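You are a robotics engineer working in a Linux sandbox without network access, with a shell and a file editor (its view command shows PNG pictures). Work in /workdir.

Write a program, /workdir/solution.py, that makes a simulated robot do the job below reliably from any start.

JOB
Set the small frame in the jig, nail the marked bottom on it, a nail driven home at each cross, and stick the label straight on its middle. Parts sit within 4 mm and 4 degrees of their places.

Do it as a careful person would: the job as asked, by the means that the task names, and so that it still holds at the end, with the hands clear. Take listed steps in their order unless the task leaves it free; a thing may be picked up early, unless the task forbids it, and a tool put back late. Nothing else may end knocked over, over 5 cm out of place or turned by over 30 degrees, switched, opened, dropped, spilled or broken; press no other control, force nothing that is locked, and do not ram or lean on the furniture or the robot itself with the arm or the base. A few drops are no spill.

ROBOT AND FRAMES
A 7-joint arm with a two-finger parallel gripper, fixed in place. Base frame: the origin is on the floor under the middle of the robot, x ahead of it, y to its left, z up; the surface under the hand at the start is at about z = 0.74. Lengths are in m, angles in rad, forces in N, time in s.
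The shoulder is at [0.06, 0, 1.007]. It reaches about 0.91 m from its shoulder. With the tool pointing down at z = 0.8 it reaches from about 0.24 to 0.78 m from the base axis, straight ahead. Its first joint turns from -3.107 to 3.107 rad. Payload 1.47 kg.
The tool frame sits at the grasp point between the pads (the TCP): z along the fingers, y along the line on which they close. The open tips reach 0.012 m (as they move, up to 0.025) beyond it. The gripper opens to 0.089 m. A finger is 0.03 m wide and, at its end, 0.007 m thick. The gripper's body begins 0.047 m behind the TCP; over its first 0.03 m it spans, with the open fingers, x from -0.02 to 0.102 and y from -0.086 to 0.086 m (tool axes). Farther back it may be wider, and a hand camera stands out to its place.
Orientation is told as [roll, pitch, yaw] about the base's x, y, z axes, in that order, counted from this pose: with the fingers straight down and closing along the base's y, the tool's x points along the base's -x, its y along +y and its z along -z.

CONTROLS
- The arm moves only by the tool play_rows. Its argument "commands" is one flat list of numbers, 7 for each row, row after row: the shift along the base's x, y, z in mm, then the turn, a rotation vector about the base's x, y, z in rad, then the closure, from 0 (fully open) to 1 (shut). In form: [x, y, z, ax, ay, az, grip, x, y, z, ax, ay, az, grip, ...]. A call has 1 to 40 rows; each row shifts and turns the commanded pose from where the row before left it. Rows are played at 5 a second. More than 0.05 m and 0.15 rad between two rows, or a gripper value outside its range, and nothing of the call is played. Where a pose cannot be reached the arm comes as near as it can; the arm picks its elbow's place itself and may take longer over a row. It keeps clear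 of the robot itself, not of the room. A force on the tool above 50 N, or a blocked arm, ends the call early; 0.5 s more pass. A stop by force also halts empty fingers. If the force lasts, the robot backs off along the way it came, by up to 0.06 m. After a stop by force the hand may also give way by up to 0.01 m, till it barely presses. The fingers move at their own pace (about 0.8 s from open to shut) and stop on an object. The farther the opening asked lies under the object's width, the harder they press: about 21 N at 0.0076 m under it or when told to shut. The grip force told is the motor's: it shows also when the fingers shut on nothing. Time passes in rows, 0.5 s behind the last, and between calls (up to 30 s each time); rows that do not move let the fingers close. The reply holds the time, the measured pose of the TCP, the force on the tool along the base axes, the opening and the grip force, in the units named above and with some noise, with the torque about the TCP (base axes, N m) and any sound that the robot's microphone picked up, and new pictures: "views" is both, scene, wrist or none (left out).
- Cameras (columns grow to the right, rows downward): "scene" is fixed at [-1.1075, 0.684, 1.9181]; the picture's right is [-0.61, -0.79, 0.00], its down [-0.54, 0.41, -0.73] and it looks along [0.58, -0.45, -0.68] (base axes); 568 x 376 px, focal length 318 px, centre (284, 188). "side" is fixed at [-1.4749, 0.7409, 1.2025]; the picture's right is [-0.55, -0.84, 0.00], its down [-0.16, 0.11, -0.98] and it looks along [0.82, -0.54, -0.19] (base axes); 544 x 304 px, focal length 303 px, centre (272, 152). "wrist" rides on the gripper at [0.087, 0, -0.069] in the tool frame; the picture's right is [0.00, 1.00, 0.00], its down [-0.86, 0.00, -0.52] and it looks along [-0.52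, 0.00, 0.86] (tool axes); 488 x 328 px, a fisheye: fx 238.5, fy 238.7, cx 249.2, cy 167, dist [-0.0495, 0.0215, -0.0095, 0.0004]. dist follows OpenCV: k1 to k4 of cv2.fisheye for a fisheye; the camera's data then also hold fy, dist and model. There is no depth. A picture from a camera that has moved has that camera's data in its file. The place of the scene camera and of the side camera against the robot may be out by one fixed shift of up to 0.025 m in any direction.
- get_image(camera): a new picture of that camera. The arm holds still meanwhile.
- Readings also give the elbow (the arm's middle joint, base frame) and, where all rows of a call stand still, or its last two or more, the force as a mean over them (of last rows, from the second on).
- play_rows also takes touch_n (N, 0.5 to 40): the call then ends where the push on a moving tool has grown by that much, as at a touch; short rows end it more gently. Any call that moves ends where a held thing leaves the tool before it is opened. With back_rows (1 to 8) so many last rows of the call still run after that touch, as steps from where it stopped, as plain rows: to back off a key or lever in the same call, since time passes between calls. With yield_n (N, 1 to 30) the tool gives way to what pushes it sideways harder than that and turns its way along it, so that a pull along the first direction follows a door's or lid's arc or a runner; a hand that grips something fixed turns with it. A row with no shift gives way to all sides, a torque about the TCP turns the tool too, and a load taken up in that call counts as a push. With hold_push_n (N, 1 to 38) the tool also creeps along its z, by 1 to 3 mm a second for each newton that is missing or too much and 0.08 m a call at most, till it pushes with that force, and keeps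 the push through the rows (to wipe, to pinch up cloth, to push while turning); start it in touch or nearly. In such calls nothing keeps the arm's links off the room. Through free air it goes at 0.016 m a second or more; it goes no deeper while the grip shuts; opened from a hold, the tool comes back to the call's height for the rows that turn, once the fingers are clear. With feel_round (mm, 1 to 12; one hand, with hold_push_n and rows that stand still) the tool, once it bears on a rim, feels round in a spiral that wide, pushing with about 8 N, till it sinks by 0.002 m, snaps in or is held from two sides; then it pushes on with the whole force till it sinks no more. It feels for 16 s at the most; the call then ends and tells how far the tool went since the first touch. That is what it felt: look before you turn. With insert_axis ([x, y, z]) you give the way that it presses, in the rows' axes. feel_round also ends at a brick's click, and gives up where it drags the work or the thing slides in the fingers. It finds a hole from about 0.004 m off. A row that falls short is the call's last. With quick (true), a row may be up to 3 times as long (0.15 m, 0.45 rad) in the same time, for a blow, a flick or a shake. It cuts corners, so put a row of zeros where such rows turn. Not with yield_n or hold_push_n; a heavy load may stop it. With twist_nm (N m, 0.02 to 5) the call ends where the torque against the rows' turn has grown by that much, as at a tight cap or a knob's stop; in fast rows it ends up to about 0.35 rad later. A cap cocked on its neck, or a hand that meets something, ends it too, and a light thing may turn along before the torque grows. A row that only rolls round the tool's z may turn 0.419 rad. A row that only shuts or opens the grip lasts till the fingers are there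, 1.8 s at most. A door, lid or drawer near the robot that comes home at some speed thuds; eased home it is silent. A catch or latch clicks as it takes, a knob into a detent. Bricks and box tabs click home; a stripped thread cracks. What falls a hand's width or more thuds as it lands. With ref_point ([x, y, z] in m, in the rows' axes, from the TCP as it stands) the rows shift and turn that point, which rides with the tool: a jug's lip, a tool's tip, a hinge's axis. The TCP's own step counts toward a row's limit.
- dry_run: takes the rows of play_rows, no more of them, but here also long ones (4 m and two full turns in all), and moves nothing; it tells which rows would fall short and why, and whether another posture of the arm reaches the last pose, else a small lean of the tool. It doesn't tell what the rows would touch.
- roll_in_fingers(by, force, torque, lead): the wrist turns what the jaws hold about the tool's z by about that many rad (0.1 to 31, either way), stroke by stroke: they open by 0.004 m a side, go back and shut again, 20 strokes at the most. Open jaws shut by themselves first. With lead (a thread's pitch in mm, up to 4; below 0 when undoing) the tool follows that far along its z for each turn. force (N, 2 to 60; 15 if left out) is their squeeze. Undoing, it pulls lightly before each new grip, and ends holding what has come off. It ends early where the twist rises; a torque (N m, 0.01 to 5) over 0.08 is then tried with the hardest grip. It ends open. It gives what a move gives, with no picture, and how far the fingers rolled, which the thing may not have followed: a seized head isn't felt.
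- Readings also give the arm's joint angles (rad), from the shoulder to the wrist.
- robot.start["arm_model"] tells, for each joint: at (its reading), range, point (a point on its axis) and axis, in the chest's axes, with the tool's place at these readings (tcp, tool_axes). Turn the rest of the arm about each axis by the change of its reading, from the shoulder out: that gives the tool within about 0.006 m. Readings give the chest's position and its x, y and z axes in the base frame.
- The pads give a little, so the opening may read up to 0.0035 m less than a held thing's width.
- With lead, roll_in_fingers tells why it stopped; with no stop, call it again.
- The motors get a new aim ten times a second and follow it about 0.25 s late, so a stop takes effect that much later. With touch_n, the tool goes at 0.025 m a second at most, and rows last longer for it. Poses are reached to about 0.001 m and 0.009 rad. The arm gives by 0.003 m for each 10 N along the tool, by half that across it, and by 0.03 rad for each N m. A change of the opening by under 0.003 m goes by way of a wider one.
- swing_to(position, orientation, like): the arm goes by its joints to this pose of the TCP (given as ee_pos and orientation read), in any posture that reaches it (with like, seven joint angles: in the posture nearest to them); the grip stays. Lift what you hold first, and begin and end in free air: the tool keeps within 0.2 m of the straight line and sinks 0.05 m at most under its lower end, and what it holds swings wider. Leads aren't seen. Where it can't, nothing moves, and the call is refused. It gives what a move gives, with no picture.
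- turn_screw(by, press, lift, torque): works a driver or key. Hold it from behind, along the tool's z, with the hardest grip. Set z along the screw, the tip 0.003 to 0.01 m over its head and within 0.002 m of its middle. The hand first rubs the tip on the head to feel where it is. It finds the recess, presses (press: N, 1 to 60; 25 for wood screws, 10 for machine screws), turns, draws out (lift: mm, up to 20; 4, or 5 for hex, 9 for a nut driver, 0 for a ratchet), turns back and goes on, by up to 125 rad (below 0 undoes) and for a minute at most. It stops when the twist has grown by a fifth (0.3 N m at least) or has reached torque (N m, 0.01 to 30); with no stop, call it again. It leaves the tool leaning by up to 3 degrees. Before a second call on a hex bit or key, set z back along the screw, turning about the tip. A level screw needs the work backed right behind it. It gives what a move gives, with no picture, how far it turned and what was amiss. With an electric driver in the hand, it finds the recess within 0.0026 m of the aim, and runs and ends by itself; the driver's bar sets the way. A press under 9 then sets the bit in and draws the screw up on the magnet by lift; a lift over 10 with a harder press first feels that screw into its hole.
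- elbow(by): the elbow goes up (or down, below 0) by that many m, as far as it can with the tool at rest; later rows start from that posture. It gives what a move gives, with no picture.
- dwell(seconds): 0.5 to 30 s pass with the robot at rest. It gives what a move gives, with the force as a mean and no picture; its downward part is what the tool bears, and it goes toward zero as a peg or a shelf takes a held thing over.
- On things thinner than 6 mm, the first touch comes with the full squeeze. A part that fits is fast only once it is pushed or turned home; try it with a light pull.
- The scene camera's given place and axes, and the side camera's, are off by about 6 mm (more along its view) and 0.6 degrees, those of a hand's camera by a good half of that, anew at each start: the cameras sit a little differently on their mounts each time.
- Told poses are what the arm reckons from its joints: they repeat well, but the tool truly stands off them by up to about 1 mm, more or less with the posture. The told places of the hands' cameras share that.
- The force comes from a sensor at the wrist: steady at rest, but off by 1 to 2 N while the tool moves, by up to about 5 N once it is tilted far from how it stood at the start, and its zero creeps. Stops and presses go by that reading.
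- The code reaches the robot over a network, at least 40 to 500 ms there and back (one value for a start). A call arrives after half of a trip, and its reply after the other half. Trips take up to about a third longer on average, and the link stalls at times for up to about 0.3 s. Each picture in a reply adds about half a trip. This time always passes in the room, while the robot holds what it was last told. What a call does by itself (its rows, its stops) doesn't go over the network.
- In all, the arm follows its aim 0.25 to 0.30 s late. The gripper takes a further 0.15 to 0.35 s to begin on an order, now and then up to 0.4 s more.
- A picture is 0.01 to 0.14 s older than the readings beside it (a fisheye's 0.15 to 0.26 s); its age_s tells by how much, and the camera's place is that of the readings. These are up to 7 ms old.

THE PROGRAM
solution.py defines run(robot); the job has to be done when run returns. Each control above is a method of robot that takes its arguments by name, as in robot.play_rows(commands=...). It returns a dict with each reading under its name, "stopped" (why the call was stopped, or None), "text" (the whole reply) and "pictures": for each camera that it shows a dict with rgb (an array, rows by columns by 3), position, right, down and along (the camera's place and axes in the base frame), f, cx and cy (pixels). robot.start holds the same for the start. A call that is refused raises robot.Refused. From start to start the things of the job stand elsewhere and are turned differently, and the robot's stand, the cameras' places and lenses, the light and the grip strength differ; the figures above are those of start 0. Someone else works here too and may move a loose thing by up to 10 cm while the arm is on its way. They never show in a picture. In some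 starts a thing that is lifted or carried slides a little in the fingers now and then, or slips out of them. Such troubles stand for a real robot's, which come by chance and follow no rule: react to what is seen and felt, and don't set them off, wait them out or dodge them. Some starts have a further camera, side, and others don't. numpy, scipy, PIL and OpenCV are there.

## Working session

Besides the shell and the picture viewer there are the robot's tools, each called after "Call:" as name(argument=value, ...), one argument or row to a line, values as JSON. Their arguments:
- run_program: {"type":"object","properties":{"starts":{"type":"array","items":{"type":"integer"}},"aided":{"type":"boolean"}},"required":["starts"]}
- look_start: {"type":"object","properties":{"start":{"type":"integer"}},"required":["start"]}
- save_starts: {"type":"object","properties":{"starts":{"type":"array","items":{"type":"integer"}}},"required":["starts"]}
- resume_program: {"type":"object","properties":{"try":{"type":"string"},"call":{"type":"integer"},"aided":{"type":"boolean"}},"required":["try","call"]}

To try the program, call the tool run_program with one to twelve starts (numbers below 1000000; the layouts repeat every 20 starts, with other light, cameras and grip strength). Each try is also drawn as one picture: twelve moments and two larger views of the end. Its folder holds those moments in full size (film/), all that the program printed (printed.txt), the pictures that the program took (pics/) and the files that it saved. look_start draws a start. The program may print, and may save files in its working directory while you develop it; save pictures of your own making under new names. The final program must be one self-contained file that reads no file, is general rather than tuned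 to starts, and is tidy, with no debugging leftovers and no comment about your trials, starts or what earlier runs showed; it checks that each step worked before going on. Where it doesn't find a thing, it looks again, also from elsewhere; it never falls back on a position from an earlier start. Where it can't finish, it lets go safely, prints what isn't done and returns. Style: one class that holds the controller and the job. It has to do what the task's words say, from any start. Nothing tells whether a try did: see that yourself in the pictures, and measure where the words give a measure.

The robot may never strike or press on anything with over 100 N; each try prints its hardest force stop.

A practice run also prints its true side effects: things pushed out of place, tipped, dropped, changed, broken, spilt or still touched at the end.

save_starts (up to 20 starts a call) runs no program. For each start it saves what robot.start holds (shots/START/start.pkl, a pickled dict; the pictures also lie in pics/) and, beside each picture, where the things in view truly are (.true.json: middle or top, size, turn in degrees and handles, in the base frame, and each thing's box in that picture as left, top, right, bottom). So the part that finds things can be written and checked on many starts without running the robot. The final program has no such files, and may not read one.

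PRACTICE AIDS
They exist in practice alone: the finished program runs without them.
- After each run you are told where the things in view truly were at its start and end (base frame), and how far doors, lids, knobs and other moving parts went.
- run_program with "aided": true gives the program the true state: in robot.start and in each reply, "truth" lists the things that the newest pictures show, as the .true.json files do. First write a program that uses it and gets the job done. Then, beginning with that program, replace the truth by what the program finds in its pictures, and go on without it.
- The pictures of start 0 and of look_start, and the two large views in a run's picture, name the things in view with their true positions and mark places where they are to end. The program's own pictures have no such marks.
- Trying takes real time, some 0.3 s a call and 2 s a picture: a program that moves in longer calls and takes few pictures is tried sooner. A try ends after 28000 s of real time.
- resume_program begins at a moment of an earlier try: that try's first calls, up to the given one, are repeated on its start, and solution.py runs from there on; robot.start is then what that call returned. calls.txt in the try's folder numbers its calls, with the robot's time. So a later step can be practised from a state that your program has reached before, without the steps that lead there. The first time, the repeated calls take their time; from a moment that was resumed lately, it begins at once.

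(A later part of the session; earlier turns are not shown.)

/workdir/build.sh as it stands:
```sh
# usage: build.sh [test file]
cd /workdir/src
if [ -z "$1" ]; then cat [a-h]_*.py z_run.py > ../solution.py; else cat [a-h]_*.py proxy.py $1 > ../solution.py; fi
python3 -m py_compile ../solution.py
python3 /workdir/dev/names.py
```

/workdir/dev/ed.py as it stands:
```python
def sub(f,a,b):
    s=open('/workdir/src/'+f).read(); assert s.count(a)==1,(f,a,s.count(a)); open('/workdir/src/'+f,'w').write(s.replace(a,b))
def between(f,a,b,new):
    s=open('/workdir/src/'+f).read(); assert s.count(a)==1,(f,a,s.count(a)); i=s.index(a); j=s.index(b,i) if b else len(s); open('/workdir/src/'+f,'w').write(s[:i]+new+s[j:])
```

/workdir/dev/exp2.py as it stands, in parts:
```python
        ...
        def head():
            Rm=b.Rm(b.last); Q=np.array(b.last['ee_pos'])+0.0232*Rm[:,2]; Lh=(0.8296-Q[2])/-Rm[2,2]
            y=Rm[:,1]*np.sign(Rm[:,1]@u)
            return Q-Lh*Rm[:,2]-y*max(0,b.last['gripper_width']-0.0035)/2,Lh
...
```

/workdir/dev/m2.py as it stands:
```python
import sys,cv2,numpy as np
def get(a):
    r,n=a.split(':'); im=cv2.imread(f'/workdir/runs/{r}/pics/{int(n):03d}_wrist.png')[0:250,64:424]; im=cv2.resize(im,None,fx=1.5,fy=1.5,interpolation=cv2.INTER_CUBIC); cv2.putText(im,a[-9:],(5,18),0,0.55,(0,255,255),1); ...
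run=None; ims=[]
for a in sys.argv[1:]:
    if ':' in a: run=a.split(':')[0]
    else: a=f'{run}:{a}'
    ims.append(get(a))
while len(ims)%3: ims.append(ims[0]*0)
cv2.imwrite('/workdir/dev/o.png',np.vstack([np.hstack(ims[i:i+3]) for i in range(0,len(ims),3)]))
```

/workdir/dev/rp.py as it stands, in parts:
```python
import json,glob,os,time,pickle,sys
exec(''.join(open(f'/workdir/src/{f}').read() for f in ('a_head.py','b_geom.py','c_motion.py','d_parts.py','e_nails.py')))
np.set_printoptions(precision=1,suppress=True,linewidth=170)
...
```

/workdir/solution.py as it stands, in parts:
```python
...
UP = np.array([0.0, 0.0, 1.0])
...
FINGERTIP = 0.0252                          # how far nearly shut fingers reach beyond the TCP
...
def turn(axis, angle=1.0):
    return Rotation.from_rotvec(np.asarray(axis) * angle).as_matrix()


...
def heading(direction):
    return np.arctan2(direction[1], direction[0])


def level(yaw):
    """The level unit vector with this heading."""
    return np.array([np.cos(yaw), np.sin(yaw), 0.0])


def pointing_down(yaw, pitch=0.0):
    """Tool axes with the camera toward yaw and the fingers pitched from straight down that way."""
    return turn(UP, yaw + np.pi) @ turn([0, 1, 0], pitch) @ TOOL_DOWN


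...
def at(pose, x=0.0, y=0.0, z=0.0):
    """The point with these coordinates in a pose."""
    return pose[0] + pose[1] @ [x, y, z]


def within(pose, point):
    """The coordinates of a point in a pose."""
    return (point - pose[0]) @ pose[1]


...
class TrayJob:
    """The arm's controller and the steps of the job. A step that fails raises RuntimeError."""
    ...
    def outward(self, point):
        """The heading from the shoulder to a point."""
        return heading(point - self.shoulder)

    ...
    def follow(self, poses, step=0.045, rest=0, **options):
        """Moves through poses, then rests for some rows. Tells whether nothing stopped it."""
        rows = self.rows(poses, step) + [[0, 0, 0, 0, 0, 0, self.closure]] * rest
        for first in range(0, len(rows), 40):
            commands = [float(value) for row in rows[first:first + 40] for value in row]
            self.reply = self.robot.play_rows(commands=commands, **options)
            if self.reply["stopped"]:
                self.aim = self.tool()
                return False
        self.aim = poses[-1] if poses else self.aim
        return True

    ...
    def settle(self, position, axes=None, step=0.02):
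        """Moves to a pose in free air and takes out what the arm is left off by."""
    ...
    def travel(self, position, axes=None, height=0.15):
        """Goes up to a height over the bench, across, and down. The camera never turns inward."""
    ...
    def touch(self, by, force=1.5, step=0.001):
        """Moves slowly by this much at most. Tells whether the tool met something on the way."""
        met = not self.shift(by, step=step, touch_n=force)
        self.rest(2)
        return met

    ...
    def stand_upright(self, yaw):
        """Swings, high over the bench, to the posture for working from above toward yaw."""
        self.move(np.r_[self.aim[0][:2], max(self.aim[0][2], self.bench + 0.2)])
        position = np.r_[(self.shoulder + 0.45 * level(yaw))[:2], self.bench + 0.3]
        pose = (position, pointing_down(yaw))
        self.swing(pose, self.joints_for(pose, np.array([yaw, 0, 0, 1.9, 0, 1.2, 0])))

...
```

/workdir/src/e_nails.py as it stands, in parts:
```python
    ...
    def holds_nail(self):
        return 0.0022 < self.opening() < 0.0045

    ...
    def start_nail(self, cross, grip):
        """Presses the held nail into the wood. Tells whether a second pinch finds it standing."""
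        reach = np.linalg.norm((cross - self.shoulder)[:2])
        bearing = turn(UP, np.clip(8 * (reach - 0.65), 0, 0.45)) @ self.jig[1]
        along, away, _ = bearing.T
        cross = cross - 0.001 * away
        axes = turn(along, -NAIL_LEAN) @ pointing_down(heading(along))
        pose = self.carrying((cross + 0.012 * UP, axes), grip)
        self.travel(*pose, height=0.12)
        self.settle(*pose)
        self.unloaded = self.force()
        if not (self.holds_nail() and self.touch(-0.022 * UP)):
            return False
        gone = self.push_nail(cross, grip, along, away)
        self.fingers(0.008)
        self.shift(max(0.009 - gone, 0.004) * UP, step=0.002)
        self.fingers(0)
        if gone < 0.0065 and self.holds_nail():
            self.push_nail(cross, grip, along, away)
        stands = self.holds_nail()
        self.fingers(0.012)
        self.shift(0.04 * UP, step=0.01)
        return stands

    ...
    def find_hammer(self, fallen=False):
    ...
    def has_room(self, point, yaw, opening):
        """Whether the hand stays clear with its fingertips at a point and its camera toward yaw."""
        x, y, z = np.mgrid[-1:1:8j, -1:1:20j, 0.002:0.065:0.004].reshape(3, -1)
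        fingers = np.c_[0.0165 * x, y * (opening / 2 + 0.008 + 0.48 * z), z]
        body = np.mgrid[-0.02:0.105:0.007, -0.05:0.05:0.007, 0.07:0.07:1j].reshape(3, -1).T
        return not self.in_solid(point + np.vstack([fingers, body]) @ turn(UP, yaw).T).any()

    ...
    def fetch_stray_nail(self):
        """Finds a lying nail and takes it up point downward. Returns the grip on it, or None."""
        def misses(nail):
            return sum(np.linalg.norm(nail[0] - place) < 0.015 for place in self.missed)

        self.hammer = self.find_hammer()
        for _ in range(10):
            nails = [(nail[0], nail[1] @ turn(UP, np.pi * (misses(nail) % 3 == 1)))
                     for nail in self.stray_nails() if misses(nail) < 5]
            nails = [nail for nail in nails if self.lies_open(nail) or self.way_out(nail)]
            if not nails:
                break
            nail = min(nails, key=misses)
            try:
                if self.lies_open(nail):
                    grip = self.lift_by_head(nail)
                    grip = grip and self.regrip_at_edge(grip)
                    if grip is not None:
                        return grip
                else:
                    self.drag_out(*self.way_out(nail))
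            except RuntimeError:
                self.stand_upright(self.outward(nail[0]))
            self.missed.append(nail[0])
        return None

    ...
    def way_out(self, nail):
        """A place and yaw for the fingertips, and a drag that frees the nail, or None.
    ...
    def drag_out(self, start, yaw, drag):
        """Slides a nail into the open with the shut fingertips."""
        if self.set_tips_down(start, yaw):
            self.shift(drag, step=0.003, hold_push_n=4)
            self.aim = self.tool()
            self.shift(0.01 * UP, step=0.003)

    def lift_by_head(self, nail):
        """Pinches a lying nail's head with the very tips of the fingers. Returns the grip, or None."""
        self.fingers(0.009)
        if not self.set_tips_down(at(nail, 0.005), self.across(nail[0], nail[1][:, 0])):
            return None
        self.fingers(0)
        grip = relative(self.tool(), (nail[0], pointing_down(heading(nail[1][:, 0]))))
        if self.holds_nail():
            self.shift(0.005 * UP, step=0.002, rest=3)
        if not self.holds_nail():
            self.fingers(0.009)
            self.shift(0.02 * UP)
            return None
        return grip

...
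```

Call:
run_program(
  starts=[3024,3025,3026,3027,3028,3029,3030,3031,3032,3033],
)

```text
start 3024: the program ran to its end; ended at 465 s after 259 calls; force stops 0; side effects: none; picture: runs/105_start3024/film.png
truly, at the start (base frame, m): small frame middle [0.164, 0.59, 0.763], turned -37.0 degrees; marked bottom middle [0.296, 0.677, 0.788], turned -45.0 degrees; paper label middle [0.731, 0.302, 0.816], turned -61.0 degrees; peen hammer middle [0.577, 0.099, 0.788], turned -45.0 degrees
truly, at the end (base frame, m): small frame middle [0.466, 0.424, 0.775], turned -45.0 degrees; marked bottom middle [0.466, 0.424, 0.801], turned -45.0 degrees; wire nail middle [0.636, 0.188, 0.774], turned -45.0 degrees; wire nail middle [0.635, 0.248, 0.778], turned -41.0 degrees; wire nail middle [0.664, 0.216, 0.774], turned -45.0 degrees; paper label middle [0.731, 0.302, 0.816], turned -61.0 degrees; peen hammer middle [0.577, 0.099, 0.788], turned -45.0 degrees; leaflet middle [0.65, 0.673, 0.873], turned -51.0 degrees; label feeder middle [0.778, 0.327, 0.777], turned -61.0 degrees
Stopped: the arm does not reach where it has to go. Not done: nail the bottom on, stick the label on.

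start 3025: the program ran to its end; ended at 1242 s after 813 calls; force stops 0; side effects: none; picture: runs/105_start3025/film.png
truly, at the start (base frame, m): small frame middle [0.042, 0.583, 0.763], turned 126.0 degrees; marked bottom middle [0.19, 0.713, 0.788], turned -45.0 degrees; paper label middle [0.673, 0.287, 0.816], turned -31.0 degrees; peen hammer middle [0.471, 0.134, 0.788], turned -45.0 degrees
truly, at the end (base frame, m): small frame middle [0.359, 0.457, 0.775], turned 135.0 degrees; marked bottom middle [0.36, 0.457, 0.801], turned -45.0 degrees; paper label middle [0.673, 0.287, 0.816], turned -31.0 degrees; peen hammer middle [0.471, 0.134, 0.788], turned -45.0 degrees; leaflet middle [0.568, 0.667, 0.873], turned -46.0 degrees
Stopped: not every cross has a nail driven home. Not done: nail the bottom on, stick the label on.

start 3026: the program ran to its end; ended at 1283 s after 822 calls; force stops 0; side effects: none; picture: runs/105_start3026/film.png
truly, at the start (base frame, m): small frame middle [0.12, 0.494, 0.763], turned -46.0 degrees; marked bottom middle [0.225, 0.607, 0.788], turned -45.0 degrees; paper label middle [0.693, 0.254, 0.816], turned -40.0 degrees; peen hammer middle [0.506, 0.028, 0.788], turned -45.0 degrees
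truly, at the end (base frame, m): small frame middle [0.394, 0.352, 0.775], turned -45.0 degrees; marked bottom middle [0.395, 0.351, 0.801], turned -45.0 degrees; paper label middle [0.395, 0.351, 0.804], turned -45.0 degrees; leaflet middle [0.558, 0.565, 0.873], turned -44.0 degrees; peen hammer middle [0.506, 0.027, 0.788], turned -45.0 degrees; label feeder middle [0.726, 0.294, 0.777], turned -41.0 degrees
The tray is nailed and labelled.

start 3027: the program ran to its end; ended at 1450 s after 921 calls; force stops 0; side effects: none; picture: runs/105_start3027/film.png
truly, at the start (base frame, m): small frame middle [0.088, 0.655, 0.763], turned 138.0 degrees; marked bottom middle [0.26, 0.713, 0.788], turned -45.0 degrees; paper label middle [0.698, 0.315, 0.816], turned -78.0 degrees; peen hammer middle [0.542, 0.134, 0.788], turned -45.0 degrees
truly, at the end (base frame, m): small frame middle [0.429, 0.458, 0.775], turned 135.0 degrees; marked bottom middle [0.43, 0.459, 0.801], turned -45.0 degrees; paper label middle [0.431, 0.459, 0.804], turned -45.0 degrees; peen hammer middle [0.542, 0.134, 0.788], turned -45.0 degrees; leaflet middle [0.583, 0.72, 0.873], turned -57.0 degrees; label feeder middle [0.749, 0.326, 0.777], turned -78.0 degrees
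The tray is nailed and labelled.

start 3028: the program ran to its end; ended at 1191 s after 868 calls; force stops 0; side effects: none; picture: runs/105_start3028/film.png
truly, at the start (base frame, m): small frame middle [0.408, 0.472, 0.763], turned -72.0 degrees; marked bottom middle [0.588, 0.42, 0.788], turned -90.0 degrees; paper label middle [0.6, -0.155, 0.816], turned -101.0 degrees; peen hammer middle [0.378, -0.188, 0.788], turned -90.0 degrees; label feeder middle [0.652, -0.165, 0.777], turned -101.0 degrees
truly, at the end (base frame, m): small frame middle [0.527, 0.119, 0.775], turned -90.0 degrees; marked bottom middle [0.527, 0.119, 0.801], turned -90.0 degrees; paper label middle [0.528, 0.12, 0.804], turned -90.0 degrees; peen hammer middle [0.378, -0.188, 0.788], turned -90.0 degrees; leaflet middle [0.807, 0.238, 0.873], turned -86.0 degrees; label feeder middle [0.652, -0.165, 0.777], turned -101.0 degrees
The tray is nailed and labelled.

start 3029: the program ran to its end; ended at 1192 s after 844 calls; force stops 0; side effects: none; picture: runs/105_start3029/film.png
truly, at the start (base frame, m): small frame middle [0.357, 0.413, 0.763], turned 80.0 degrees; marked bottom middle [0.538, 0.37, 0.788], turned -90.0 degrees; paper label middle [0.542, -0.237, 0.816], turned -76.0 degrees
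truly, at the end (base frame, m): small frame middle [0.478, 0.069, 0.775], turned 90.0 degrees; marked bottom middle [0.478, 0.069, 0.801], turned -90.0 degrees; paper label middle [0.478, 0.069, 0.804], turned -90.0 degrees; leaflet middle [0.753, 0.108, 0.873], turned -95.0 degrees; peen hammer middle [0.327, -0.237, 0.788], turned -90.0 degrees; label feeder middle [0.593, -0.224, 0.777], turned -76.0 degrees
The tray is nailed and labelled.

start 3030: the program ran to its end; ended at 1228 s after 867 calls; force stops 0; side effects: none; picture: runs/105_start3030/film.png
truly, at the start (base frame, m): small frame middle [0.067, 0.519, 0.763], turned -46.0 degrees; marked bottom middle [0.19, 0.642, 0.788], turned -45.0 degrees; paper label middle [0.668, 0.294, 0.816], turned -50.0 degrees; peen hammer middle [0.471, 0.063, 0.788], turned -45.0 degrees
truly, at the end (base frame, m): small frame middle [0.359, 0.387, 0.775], turned -45.0 degrees; marked bottom middle [0.359, 0.387, 0.801], turned -45.0 degrees; paper label middle [0.36, 0.386, 0.804], turned -45.0 degrees; peen hammer middle [0.471, 0.063, 0.788], turned -45.0 degrees; leaflet middle [0.563, 0.608, 0.873], turned -46.0 degrees; label feeder middle [0.708, 0.329, 0.777], turned -50.0 degrees
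The tray is nailed and labelled.

start 3031: the program ran to its end; ended at 1433 s after 843 calls; force stops 0; side effects: none; picture: runs/105_start3031/film.png
truly, at the start (base frame, m): small frame middle [0.352, 0.428, 0.763], turned 68.0 degrees; marked bottom middle [0.538, 0.42, 0.788], turned -90.0 degrees; paper label middle [0.599, -0.175, 0.816], turned -117.0 degrees; peen hammer middle [0.328, -0.188, 0.788], turned -90.0 degrees; label feeder middle [0.646, -0.199, 0.777], turned -117.0 degrees
truly, at the end (base frame, m): small frame middle [0.477, 0.121, 0.775], turned 90.0 degrees; marked bottom middle [0.478, 0.12, 0.801], turned -90.0 degrees; paper label middle [0.479, 0.119, 0.804], turned -90.0 degrees; leaflet middle [0.741, 0.219, 0.873], turned -85.0 degrees; peen hammer middle [0.328, -0.188, 0.788], turned -90.0 degrees; label feeder middle [0.646, -0.199, 0.777], turned -117.0 degrees
The tray is nailed and labelled.

start 3032: the program ran to its end; ended at 1506 s after 993 calls; force stops 0; side effects: none; picture: runs/105_start3032/film.png
truly, at the start (base frame, m): small frame middle [0.187, 0.601, 0.763], turned 165.0 degrees; marked bottom middle [0.296, 0.748, 0.788], turned -45.0 degrees; paper label middle [0.751, 0.422, 0.816], turned -72.0 degrees
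truly, at the end (base frame, m): small frame middle [0.465, 0.493, 0.775], turned 135.0 degrees; marked bottom middle [0.466, 0.493, 0.801], turned -45.0 degrees; paper label middle [0.464, 0.495, 0.804], turned -45.0 degrees; peen hammer middle [0.578, 0.17, 0.788], turned -45.0 degrees; leaflet middle [0.567, 0.747, 0.873], turned -50.0 degrees; label feeder middle [0.8, 0.438, 0.777], turned -72.0 degrees
The tray is nailed and labelled.

start 3033: the program ran to its end; ended at 1480 s after 944 calls; force stops 0; side effects: none; picture: runs/105_start3033/film.png
truly, at the start (base frame, m): small frame middle [0.034, 0.695, 0.763], turned 149.0 degrees; marked bottom middle [0.225, 0.748, 0.788], turned -45.0 degrees; paper label middle [0.673, 0.339, 0.816], turned -54.0 degrees; peen hammer middle [0.506, 0.17, 0.788], turned -45.0 degrees; label feeder middle [0.716, 0.37, 0.777], turned -54.0 degrees
truly, at the end (base frame, m): small frame middle [0.395, 0.493, 0.775], turned 135.0 degrees; marked bottom middle [0.395, 0.494, 0.801], turned -45.0 degrees; paper label middle [0.394, 0.494, 0.804], turned -45.0 degrees; peen hammer middle [0.507, 0.169, 0.788], turned -45.0 degrees; leaflet middle [0.562, 0.718, 0.873], turned -54.0 degrees; label feeder middle [0.715, 0.37, 0.777], turned -54.0 degrees
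The tray is nailed and labelled.
```

```bash
cd /workdir; cp solution.py dev/solution_105.py; for s in 3024 3025; do echo == $s; grep -v play_rows runs/105_start$s/calls.txt | awk '$1>105{printf "%s:%d%s ",$1,$2,($4=="get_image"?"":$4)}'; echo; ls runs/105_start$s/pics | grep wrist.png | sed 's/_wrist.png//' | tail -n 40 | tr '\n' ' '; echo; done; tail -n 32 runs/105_start3024/calls.txt | sed 's/play_rows/p/; s/ s / /' | tr '\n' ';'; python3 dev/m2.py $(ls runs/105_start3024/pics | grep wrist.png | sed 's/_wrist.png//' | tail -n 3 | sed 's/^/105_start3024:/') $(ls runs/105_start3025/pics | grep wrist.png | sed 's/_wrist.png//' | tail -n 3 | sed 's/^/105_start3025:/'); python3 - <<'EOF'
import cv2,numpy as np
a=cv2.imread('/workdir/dev/o.png'); b=np.hstack([cv2.resize(cv2.imread(f'/workdir/runs/105_start{s}/film.png')[600:,640:],(810,506)) for s in (3024,3025)])
cv2.imwrite('/workdir/dev/o.png',np.vstack([a,b]))
EOF
```

```text
== 3024
106:202swing_to 110:207 112:210 126:236 128:238 130:241 132:244 134:248 136:254 140:260 142:263 144:266 148:273 195:345 206:366 208:370 210:373 214:379 216:382 218:384 222:396 233:417 235:421 237:424 241:430 243:433 245:435 249:447 
032 035 037 042 057 059 064 071 096 098 100 103 111 136 138 154 156 159 161 163 165 170 172 174 179 230 242 244 247 251 253 255 260 271 274 276 280 282 284 289 
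== 3025
108:188 110:191 112:194 114:196 116:200 118:205 122:211 124:213 126:216 130:223 186:300 245:381 299:455 358:535 368:551 370:555 372:557 376:563 378:565 380:568 394:602 396:604 398:606 402:618 410:630 412:634 414:637 418:642 420:644 422:647 426:658 485:740 487:744 489:747 493:752 495:754 497:757 501:768 503:772 505:774 740:1117 742:1121 744:1124 748:1129 750:1132 752:1134 756:1144 758:1148 760:1151 764:1156 766:1159 768:1161 772:1171 774:1175 776:1178 780:1184 782:1186 784:1188 789:1202swing_to 806:1228 808:1230 810:1233 
442 444 449 457 459 461 465 467 470 474 535 537 539 543 545 548 552 554 556 798 800 802 806 808 810 814 817 819 823 825 827 831 833 835 839 841 843 866 868 870 
228 409.2 p;229 410.6 p;230 411.6 p;231 412.8 p;232 416.9 p;233 417.1 get_image;234 421.0 p;235 421.2 get_image;236 423.9 p;237 424.2 get_image;238 425.4 p;239 426.6 p;240 430.2 p;241 430.4 get_image;242 432.7 p;243 433.0 get_image;244 435.5 p;245 435.7 get_image;246 441.8 p;247 442.9 p;248 446.9 p;249 447.2 get_image;250 449.1 p;251 450.9 p;252 452.1 p;253 454.1 p;254 455.4 p;255 459.2 p;256 460.2 p;257 461.8 p;258 462.9 p;259 464.7 p;
```

View /workdir/dev/o.png

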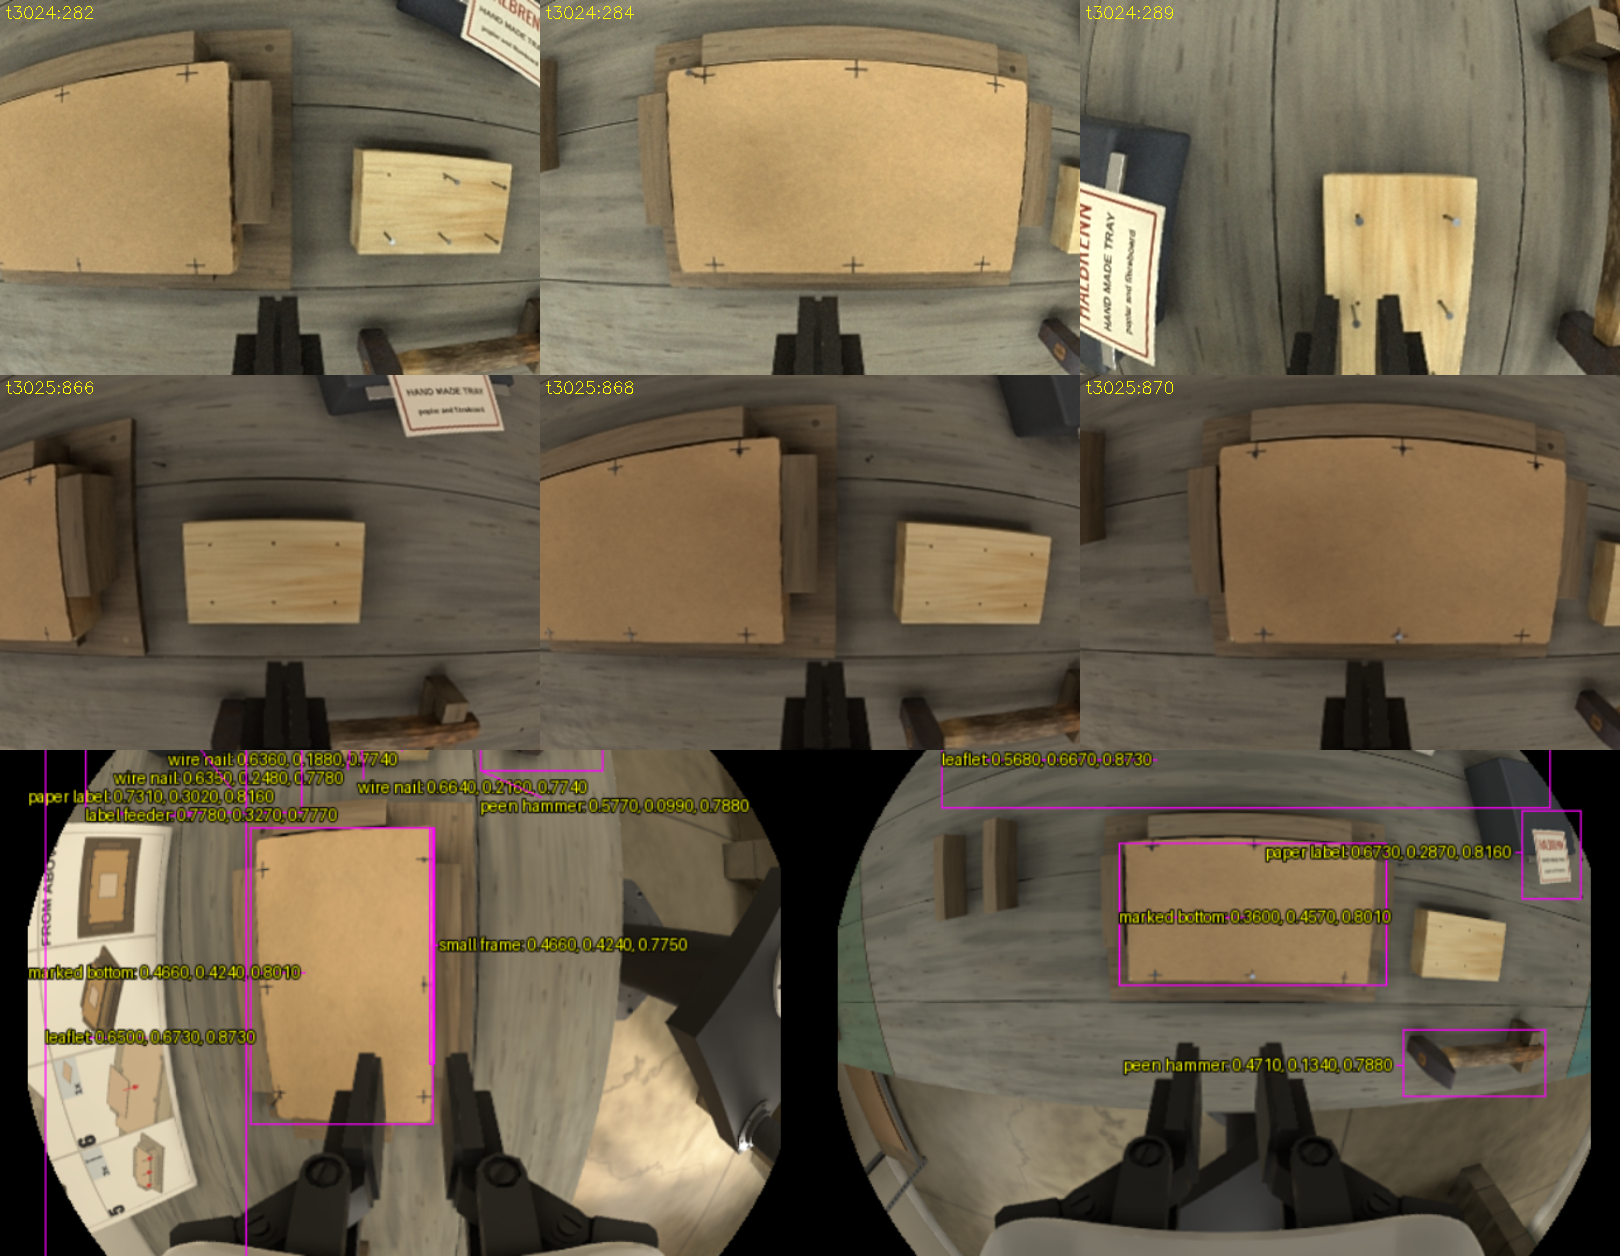

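```bash
cd /workdir; cat > /tmp/e4.py <<'EOF'
exec(open('/workdir/dev/ed.py').read())
sub('e_nails.py','''        self.travel(*pose, height=0.12)
        self.settle(*pose)
''','''        self.travel(*pose, height=0.12)
        if not self.holds_nail():
            return False
        self.settle(*pose)
''')
sub('e_nails.py','''        self.hammer = self.find_hammer()
        for _ in range(10):
''','''        self.hammer = self.find_hammer()
        self.stand_upright(self.outward(self.jig[0]))
        left_at = None
        for _ in range(10):
''')
sub('e_nails.py','''            if not nails:
                break
            nail = min(nails, key=misses)
''','''            if not nails:
                if left_at is None:
                    break
                self.brush_over(left_at)
                left_at = None
                continue
            nail = min(nails, key=misses)
            left_at = nail[0]
''')
sub('e_nails.py','''                    self.drag_out(*self.way_out(nail))
''','''                    start, yaw, drag = self.way_out(nail)
                    self.drag_out(start, yaw, drag)
                    left_at = nail[0] + drag
''')
sub('e_nails.py','''    def lift_by_head(''','''    def brush_over(self, point):
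        """Sweeps the shut fingertips low over a point, to topple a nail that stands on its head."""
        point = point + 0.012 * UP
        for yaw in heading(self.jig[1][:, 0]) + np.arange(4) * np.pi / 4:
            sweep = 0.03 * level(yaw + np.pi / 2)
            if all(self.has_room(point + share * sweep, yaw, 0) for share in np.linspace(-1, 1, 7)):
                self.travel(point - sweep + FINGERTIP * UP, pointing_down(yaw))
                self.touch(2 * sweep, 3, 0.004)
                return

    def lift_by_head(''')
EOF
python3 /tmp/e4.py; bash build.sh; awk 'length>110' solution.py | wc -l; cat > /tmp/t.py <<'EOF'
exec(open('/workdir/solution.py').read())
j=TrayJob.__new__(TrayJob); j.shoulder=np.array([.06,0,1.007]); j.jig=(np.array([.36,.457,.752]),turn(UP,-np.pi/4))
j.bottom=(at(j.jig,0,0,.052),j.jig[1]); j.block=(at(j.jig,.2453,-.025,.018),j.jig[1]); j.hammer=(at(j.jig,.209,-.1495,.036),j.jig[1]); j.holes=[]; j.nails={}; j.missed=[]
j.travel=lambda p,a:print('travel',np.round(within(j.jig,p),3)); j.touch=lambda *a:print('touch',np.round(a[0],3)); j.find_hammer=lambda:j.hammer; j.stand_upright=lambda y:None
seq=[[(at(j.jig,.17,.06,-.0108),j.jig[1])],[],[]]; j.stray_nails=lambda:seq.pop(0); j.lift_by_head=lambda n:None
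print(j.fetch_stray_nail(),seq)
EOF
python3 /tmp/t.py
```

```text
undefined: []
0
travel [0.17  0.03  0.026]
touch [0.042 0.042 0.   ]
None []
```

Call:
run_program(
  starts=[3034,3035,3036,3037],
)

```text
start 3034: the program ran to its end; ended at 1483 s after 945 calls; force stops 0; side effects: none; picture: runs/106_start3034/film.png
truly, at the start (base frame, m): small frame middle [0.127, 0.574, 0.763], turned -37.0 degrees; marked bottom middle [0.296, 0.677, 0.788], turned -45.0 degrees; paper label middle [0.791, 0.317, 0.816], turned -55.0 degrees; peen hammer middle [0.577, 0.099, 0.788], turned -45.0 degrees
truly, at the end (base frame, m): small frame middle [0.465, 0.423, 0.775], turned -45.0 degrees; marked bottom middle [0.466, 0.422, 0.801], turned -45.0 degrees; paper label middle [0.466, 0.423, 0.804], turned -45.0 degrees; leaflet middle [0.594, 0.634, 0.873], turned -45.0 degrees; peen hammer middle [0.578, 0.099, 0.788], turned -45.0 degrees
The tray is nailed and labelled.

start 3035: the program ran to its end; ended at 1365 s after 924 calls; force stops 0; side effects: none; picture: runs/106_start3035/film.png
truly, at the start (base frame, m): small frame middle [0.437, 0.548, 0.763], turned -110.0 degrees; marked bottom middle [0.638, 0.47, 0.788], turned -90.0 degrees; paper label middle [0.646, -0.115, 0.816], turned -103.0 degrees; peen hammer middle [0.428, -0.138, 0.788], turned -90.0 degrees; label feeder middle [0.698, -0.127, 0.777], turned -103.0 degrees; pale pencil pot middle [0.438, -0.63, 0.775], turned -93.0 degrees; red pencil pot middle [0.538, -0.63, 0.775], turned -90.0 degrees
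truly, at the end (base frame, m): small frame middle [0.577, 0.169, 0.775], turned -90.0 degrees; marked bottom middle [0.578, 0.17, 0.801], turned -90.0 degrees; paper label middle [0.578, 0.17, 0.804], turned -90.0 degrees; peen hammer middle [0.428, -0.138, 0.788], turned -90.0 degrees; leaflet middle [0.843, 0.293, 0.873], turned -99.0 degrees; label feeder middle [0.698, -0.127, 0.777], turned -103.0 degrees
The tray is nailed and labelled.

start 3036: the program ran to its end; ended at 1516 s after 965 calls; force stops 0; side effects: none; picture: runs/106_start3036/film.png
truly, at the start (base frame, m): small frame middle [0.151, 0.592, 0.763], turned -32.0 degrees; marked bottom middle [0.26, 0.713, 0.788], turned -45.0 degrees; paper label middle [0.732, 0.296, 0.816], turned -54.0 degrees; peen hammer middle [0.542, 0.134, 0.788], turned -45.0 degrees
truly, at the end (base frame, m): small frame middle [0.43, 0.458, 0.775], turned -45.0 degrees; marked bottom middle [0.43, 0.458, 0.801], turned -45.0 degrees; paper label middle [0.43, 0.459, 0.804], turned -45.0 degrees; peen hammer middle [0.543, 0.134, 0.788], turned -45.0 degrees; leaflet middle [0.607, 0.661, 0.873], turned -37.0 degrees
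The tray is nailed and labelled.

start 3037: the program ran to its end; ended at 1666 s after 1013 calls; force stops 1, the hardest at 50 N; side effects: none; picture: runs/106_start3037/film.png
truly, at the start (base frame, m): small frame middle [0.011, 0.59, 0.763], turned 148.0 degrees; marked bottom middle [0.154, 0.677, 0.788], turned -45.0 degrees; paper label middle [0.561, 0.296, 0.816], turned -59.0 degrees; peen hammer middle [0.436, 0.099, 0.788], turned -45.0 degrees; label feeder middle [0.607, 0.323, 0.777], turned -59.0 degrees
truly, at the end (base frame, m): small frame middle [0.324, 0.422, 0.775], turned 135.0 degrees; marked bottom middle [0.325, 0.422, 0.801], turned -45.0 degrees; paper label middle [0.326, 0.423, 0.804], turned -45.0 degrees; leaflet middle [0.408, 0.696, 0.873], turned -48.0 degrees; peen hammer middle [0.436, 0.099, 0.788], turned -45.0 degrees; label feeder middle [0.606, 0.323, 0.777], turned -59.0 degrees
The tray is nailed and labelled.
```

```bash
cd /workdir; cmp solution.py runs/106_start3037/solution.py && echo same; grep -c "open(" solution.py; python3 - <<'EOF'
import cv2,numpy as np,glob
ims=[cv2.imread(sorted(glob.glob(f'/workdir/runs/{r}/pics/*_wrist.png'),key=lambda f:int(f.split('/')[-1].split('_')[0]))[-1])[20:240,64:424] for r in [f'105_start{s}' for s in range(3028,3034)]+[f'106_start{s}' for s in range(3034,3038)]]
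ims+=[ims[0]*0]*2
cv2.imwrite('/workdir/dev/o.png',np.vstack([np.hstack(ims[i:i+4]) for i in (0,4,8)]))
EOF
```

```text
same
4
```

View /workdir/dev/o.png

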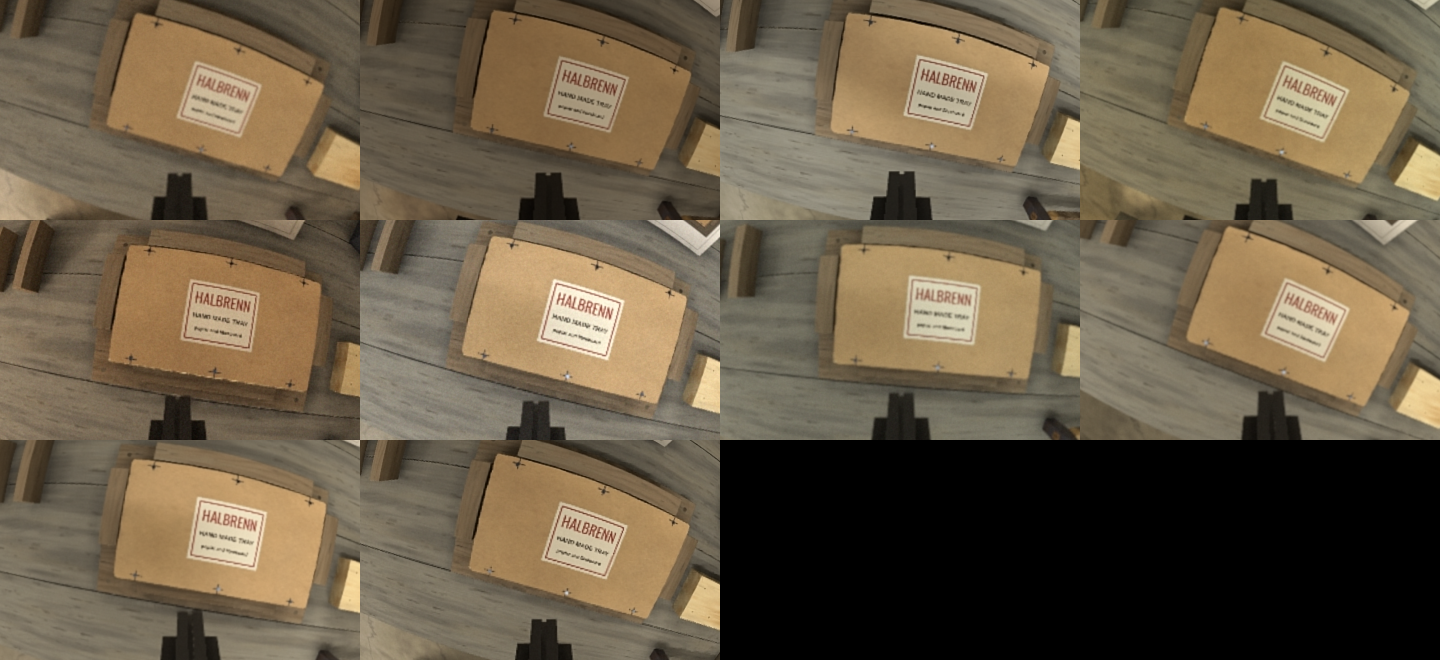

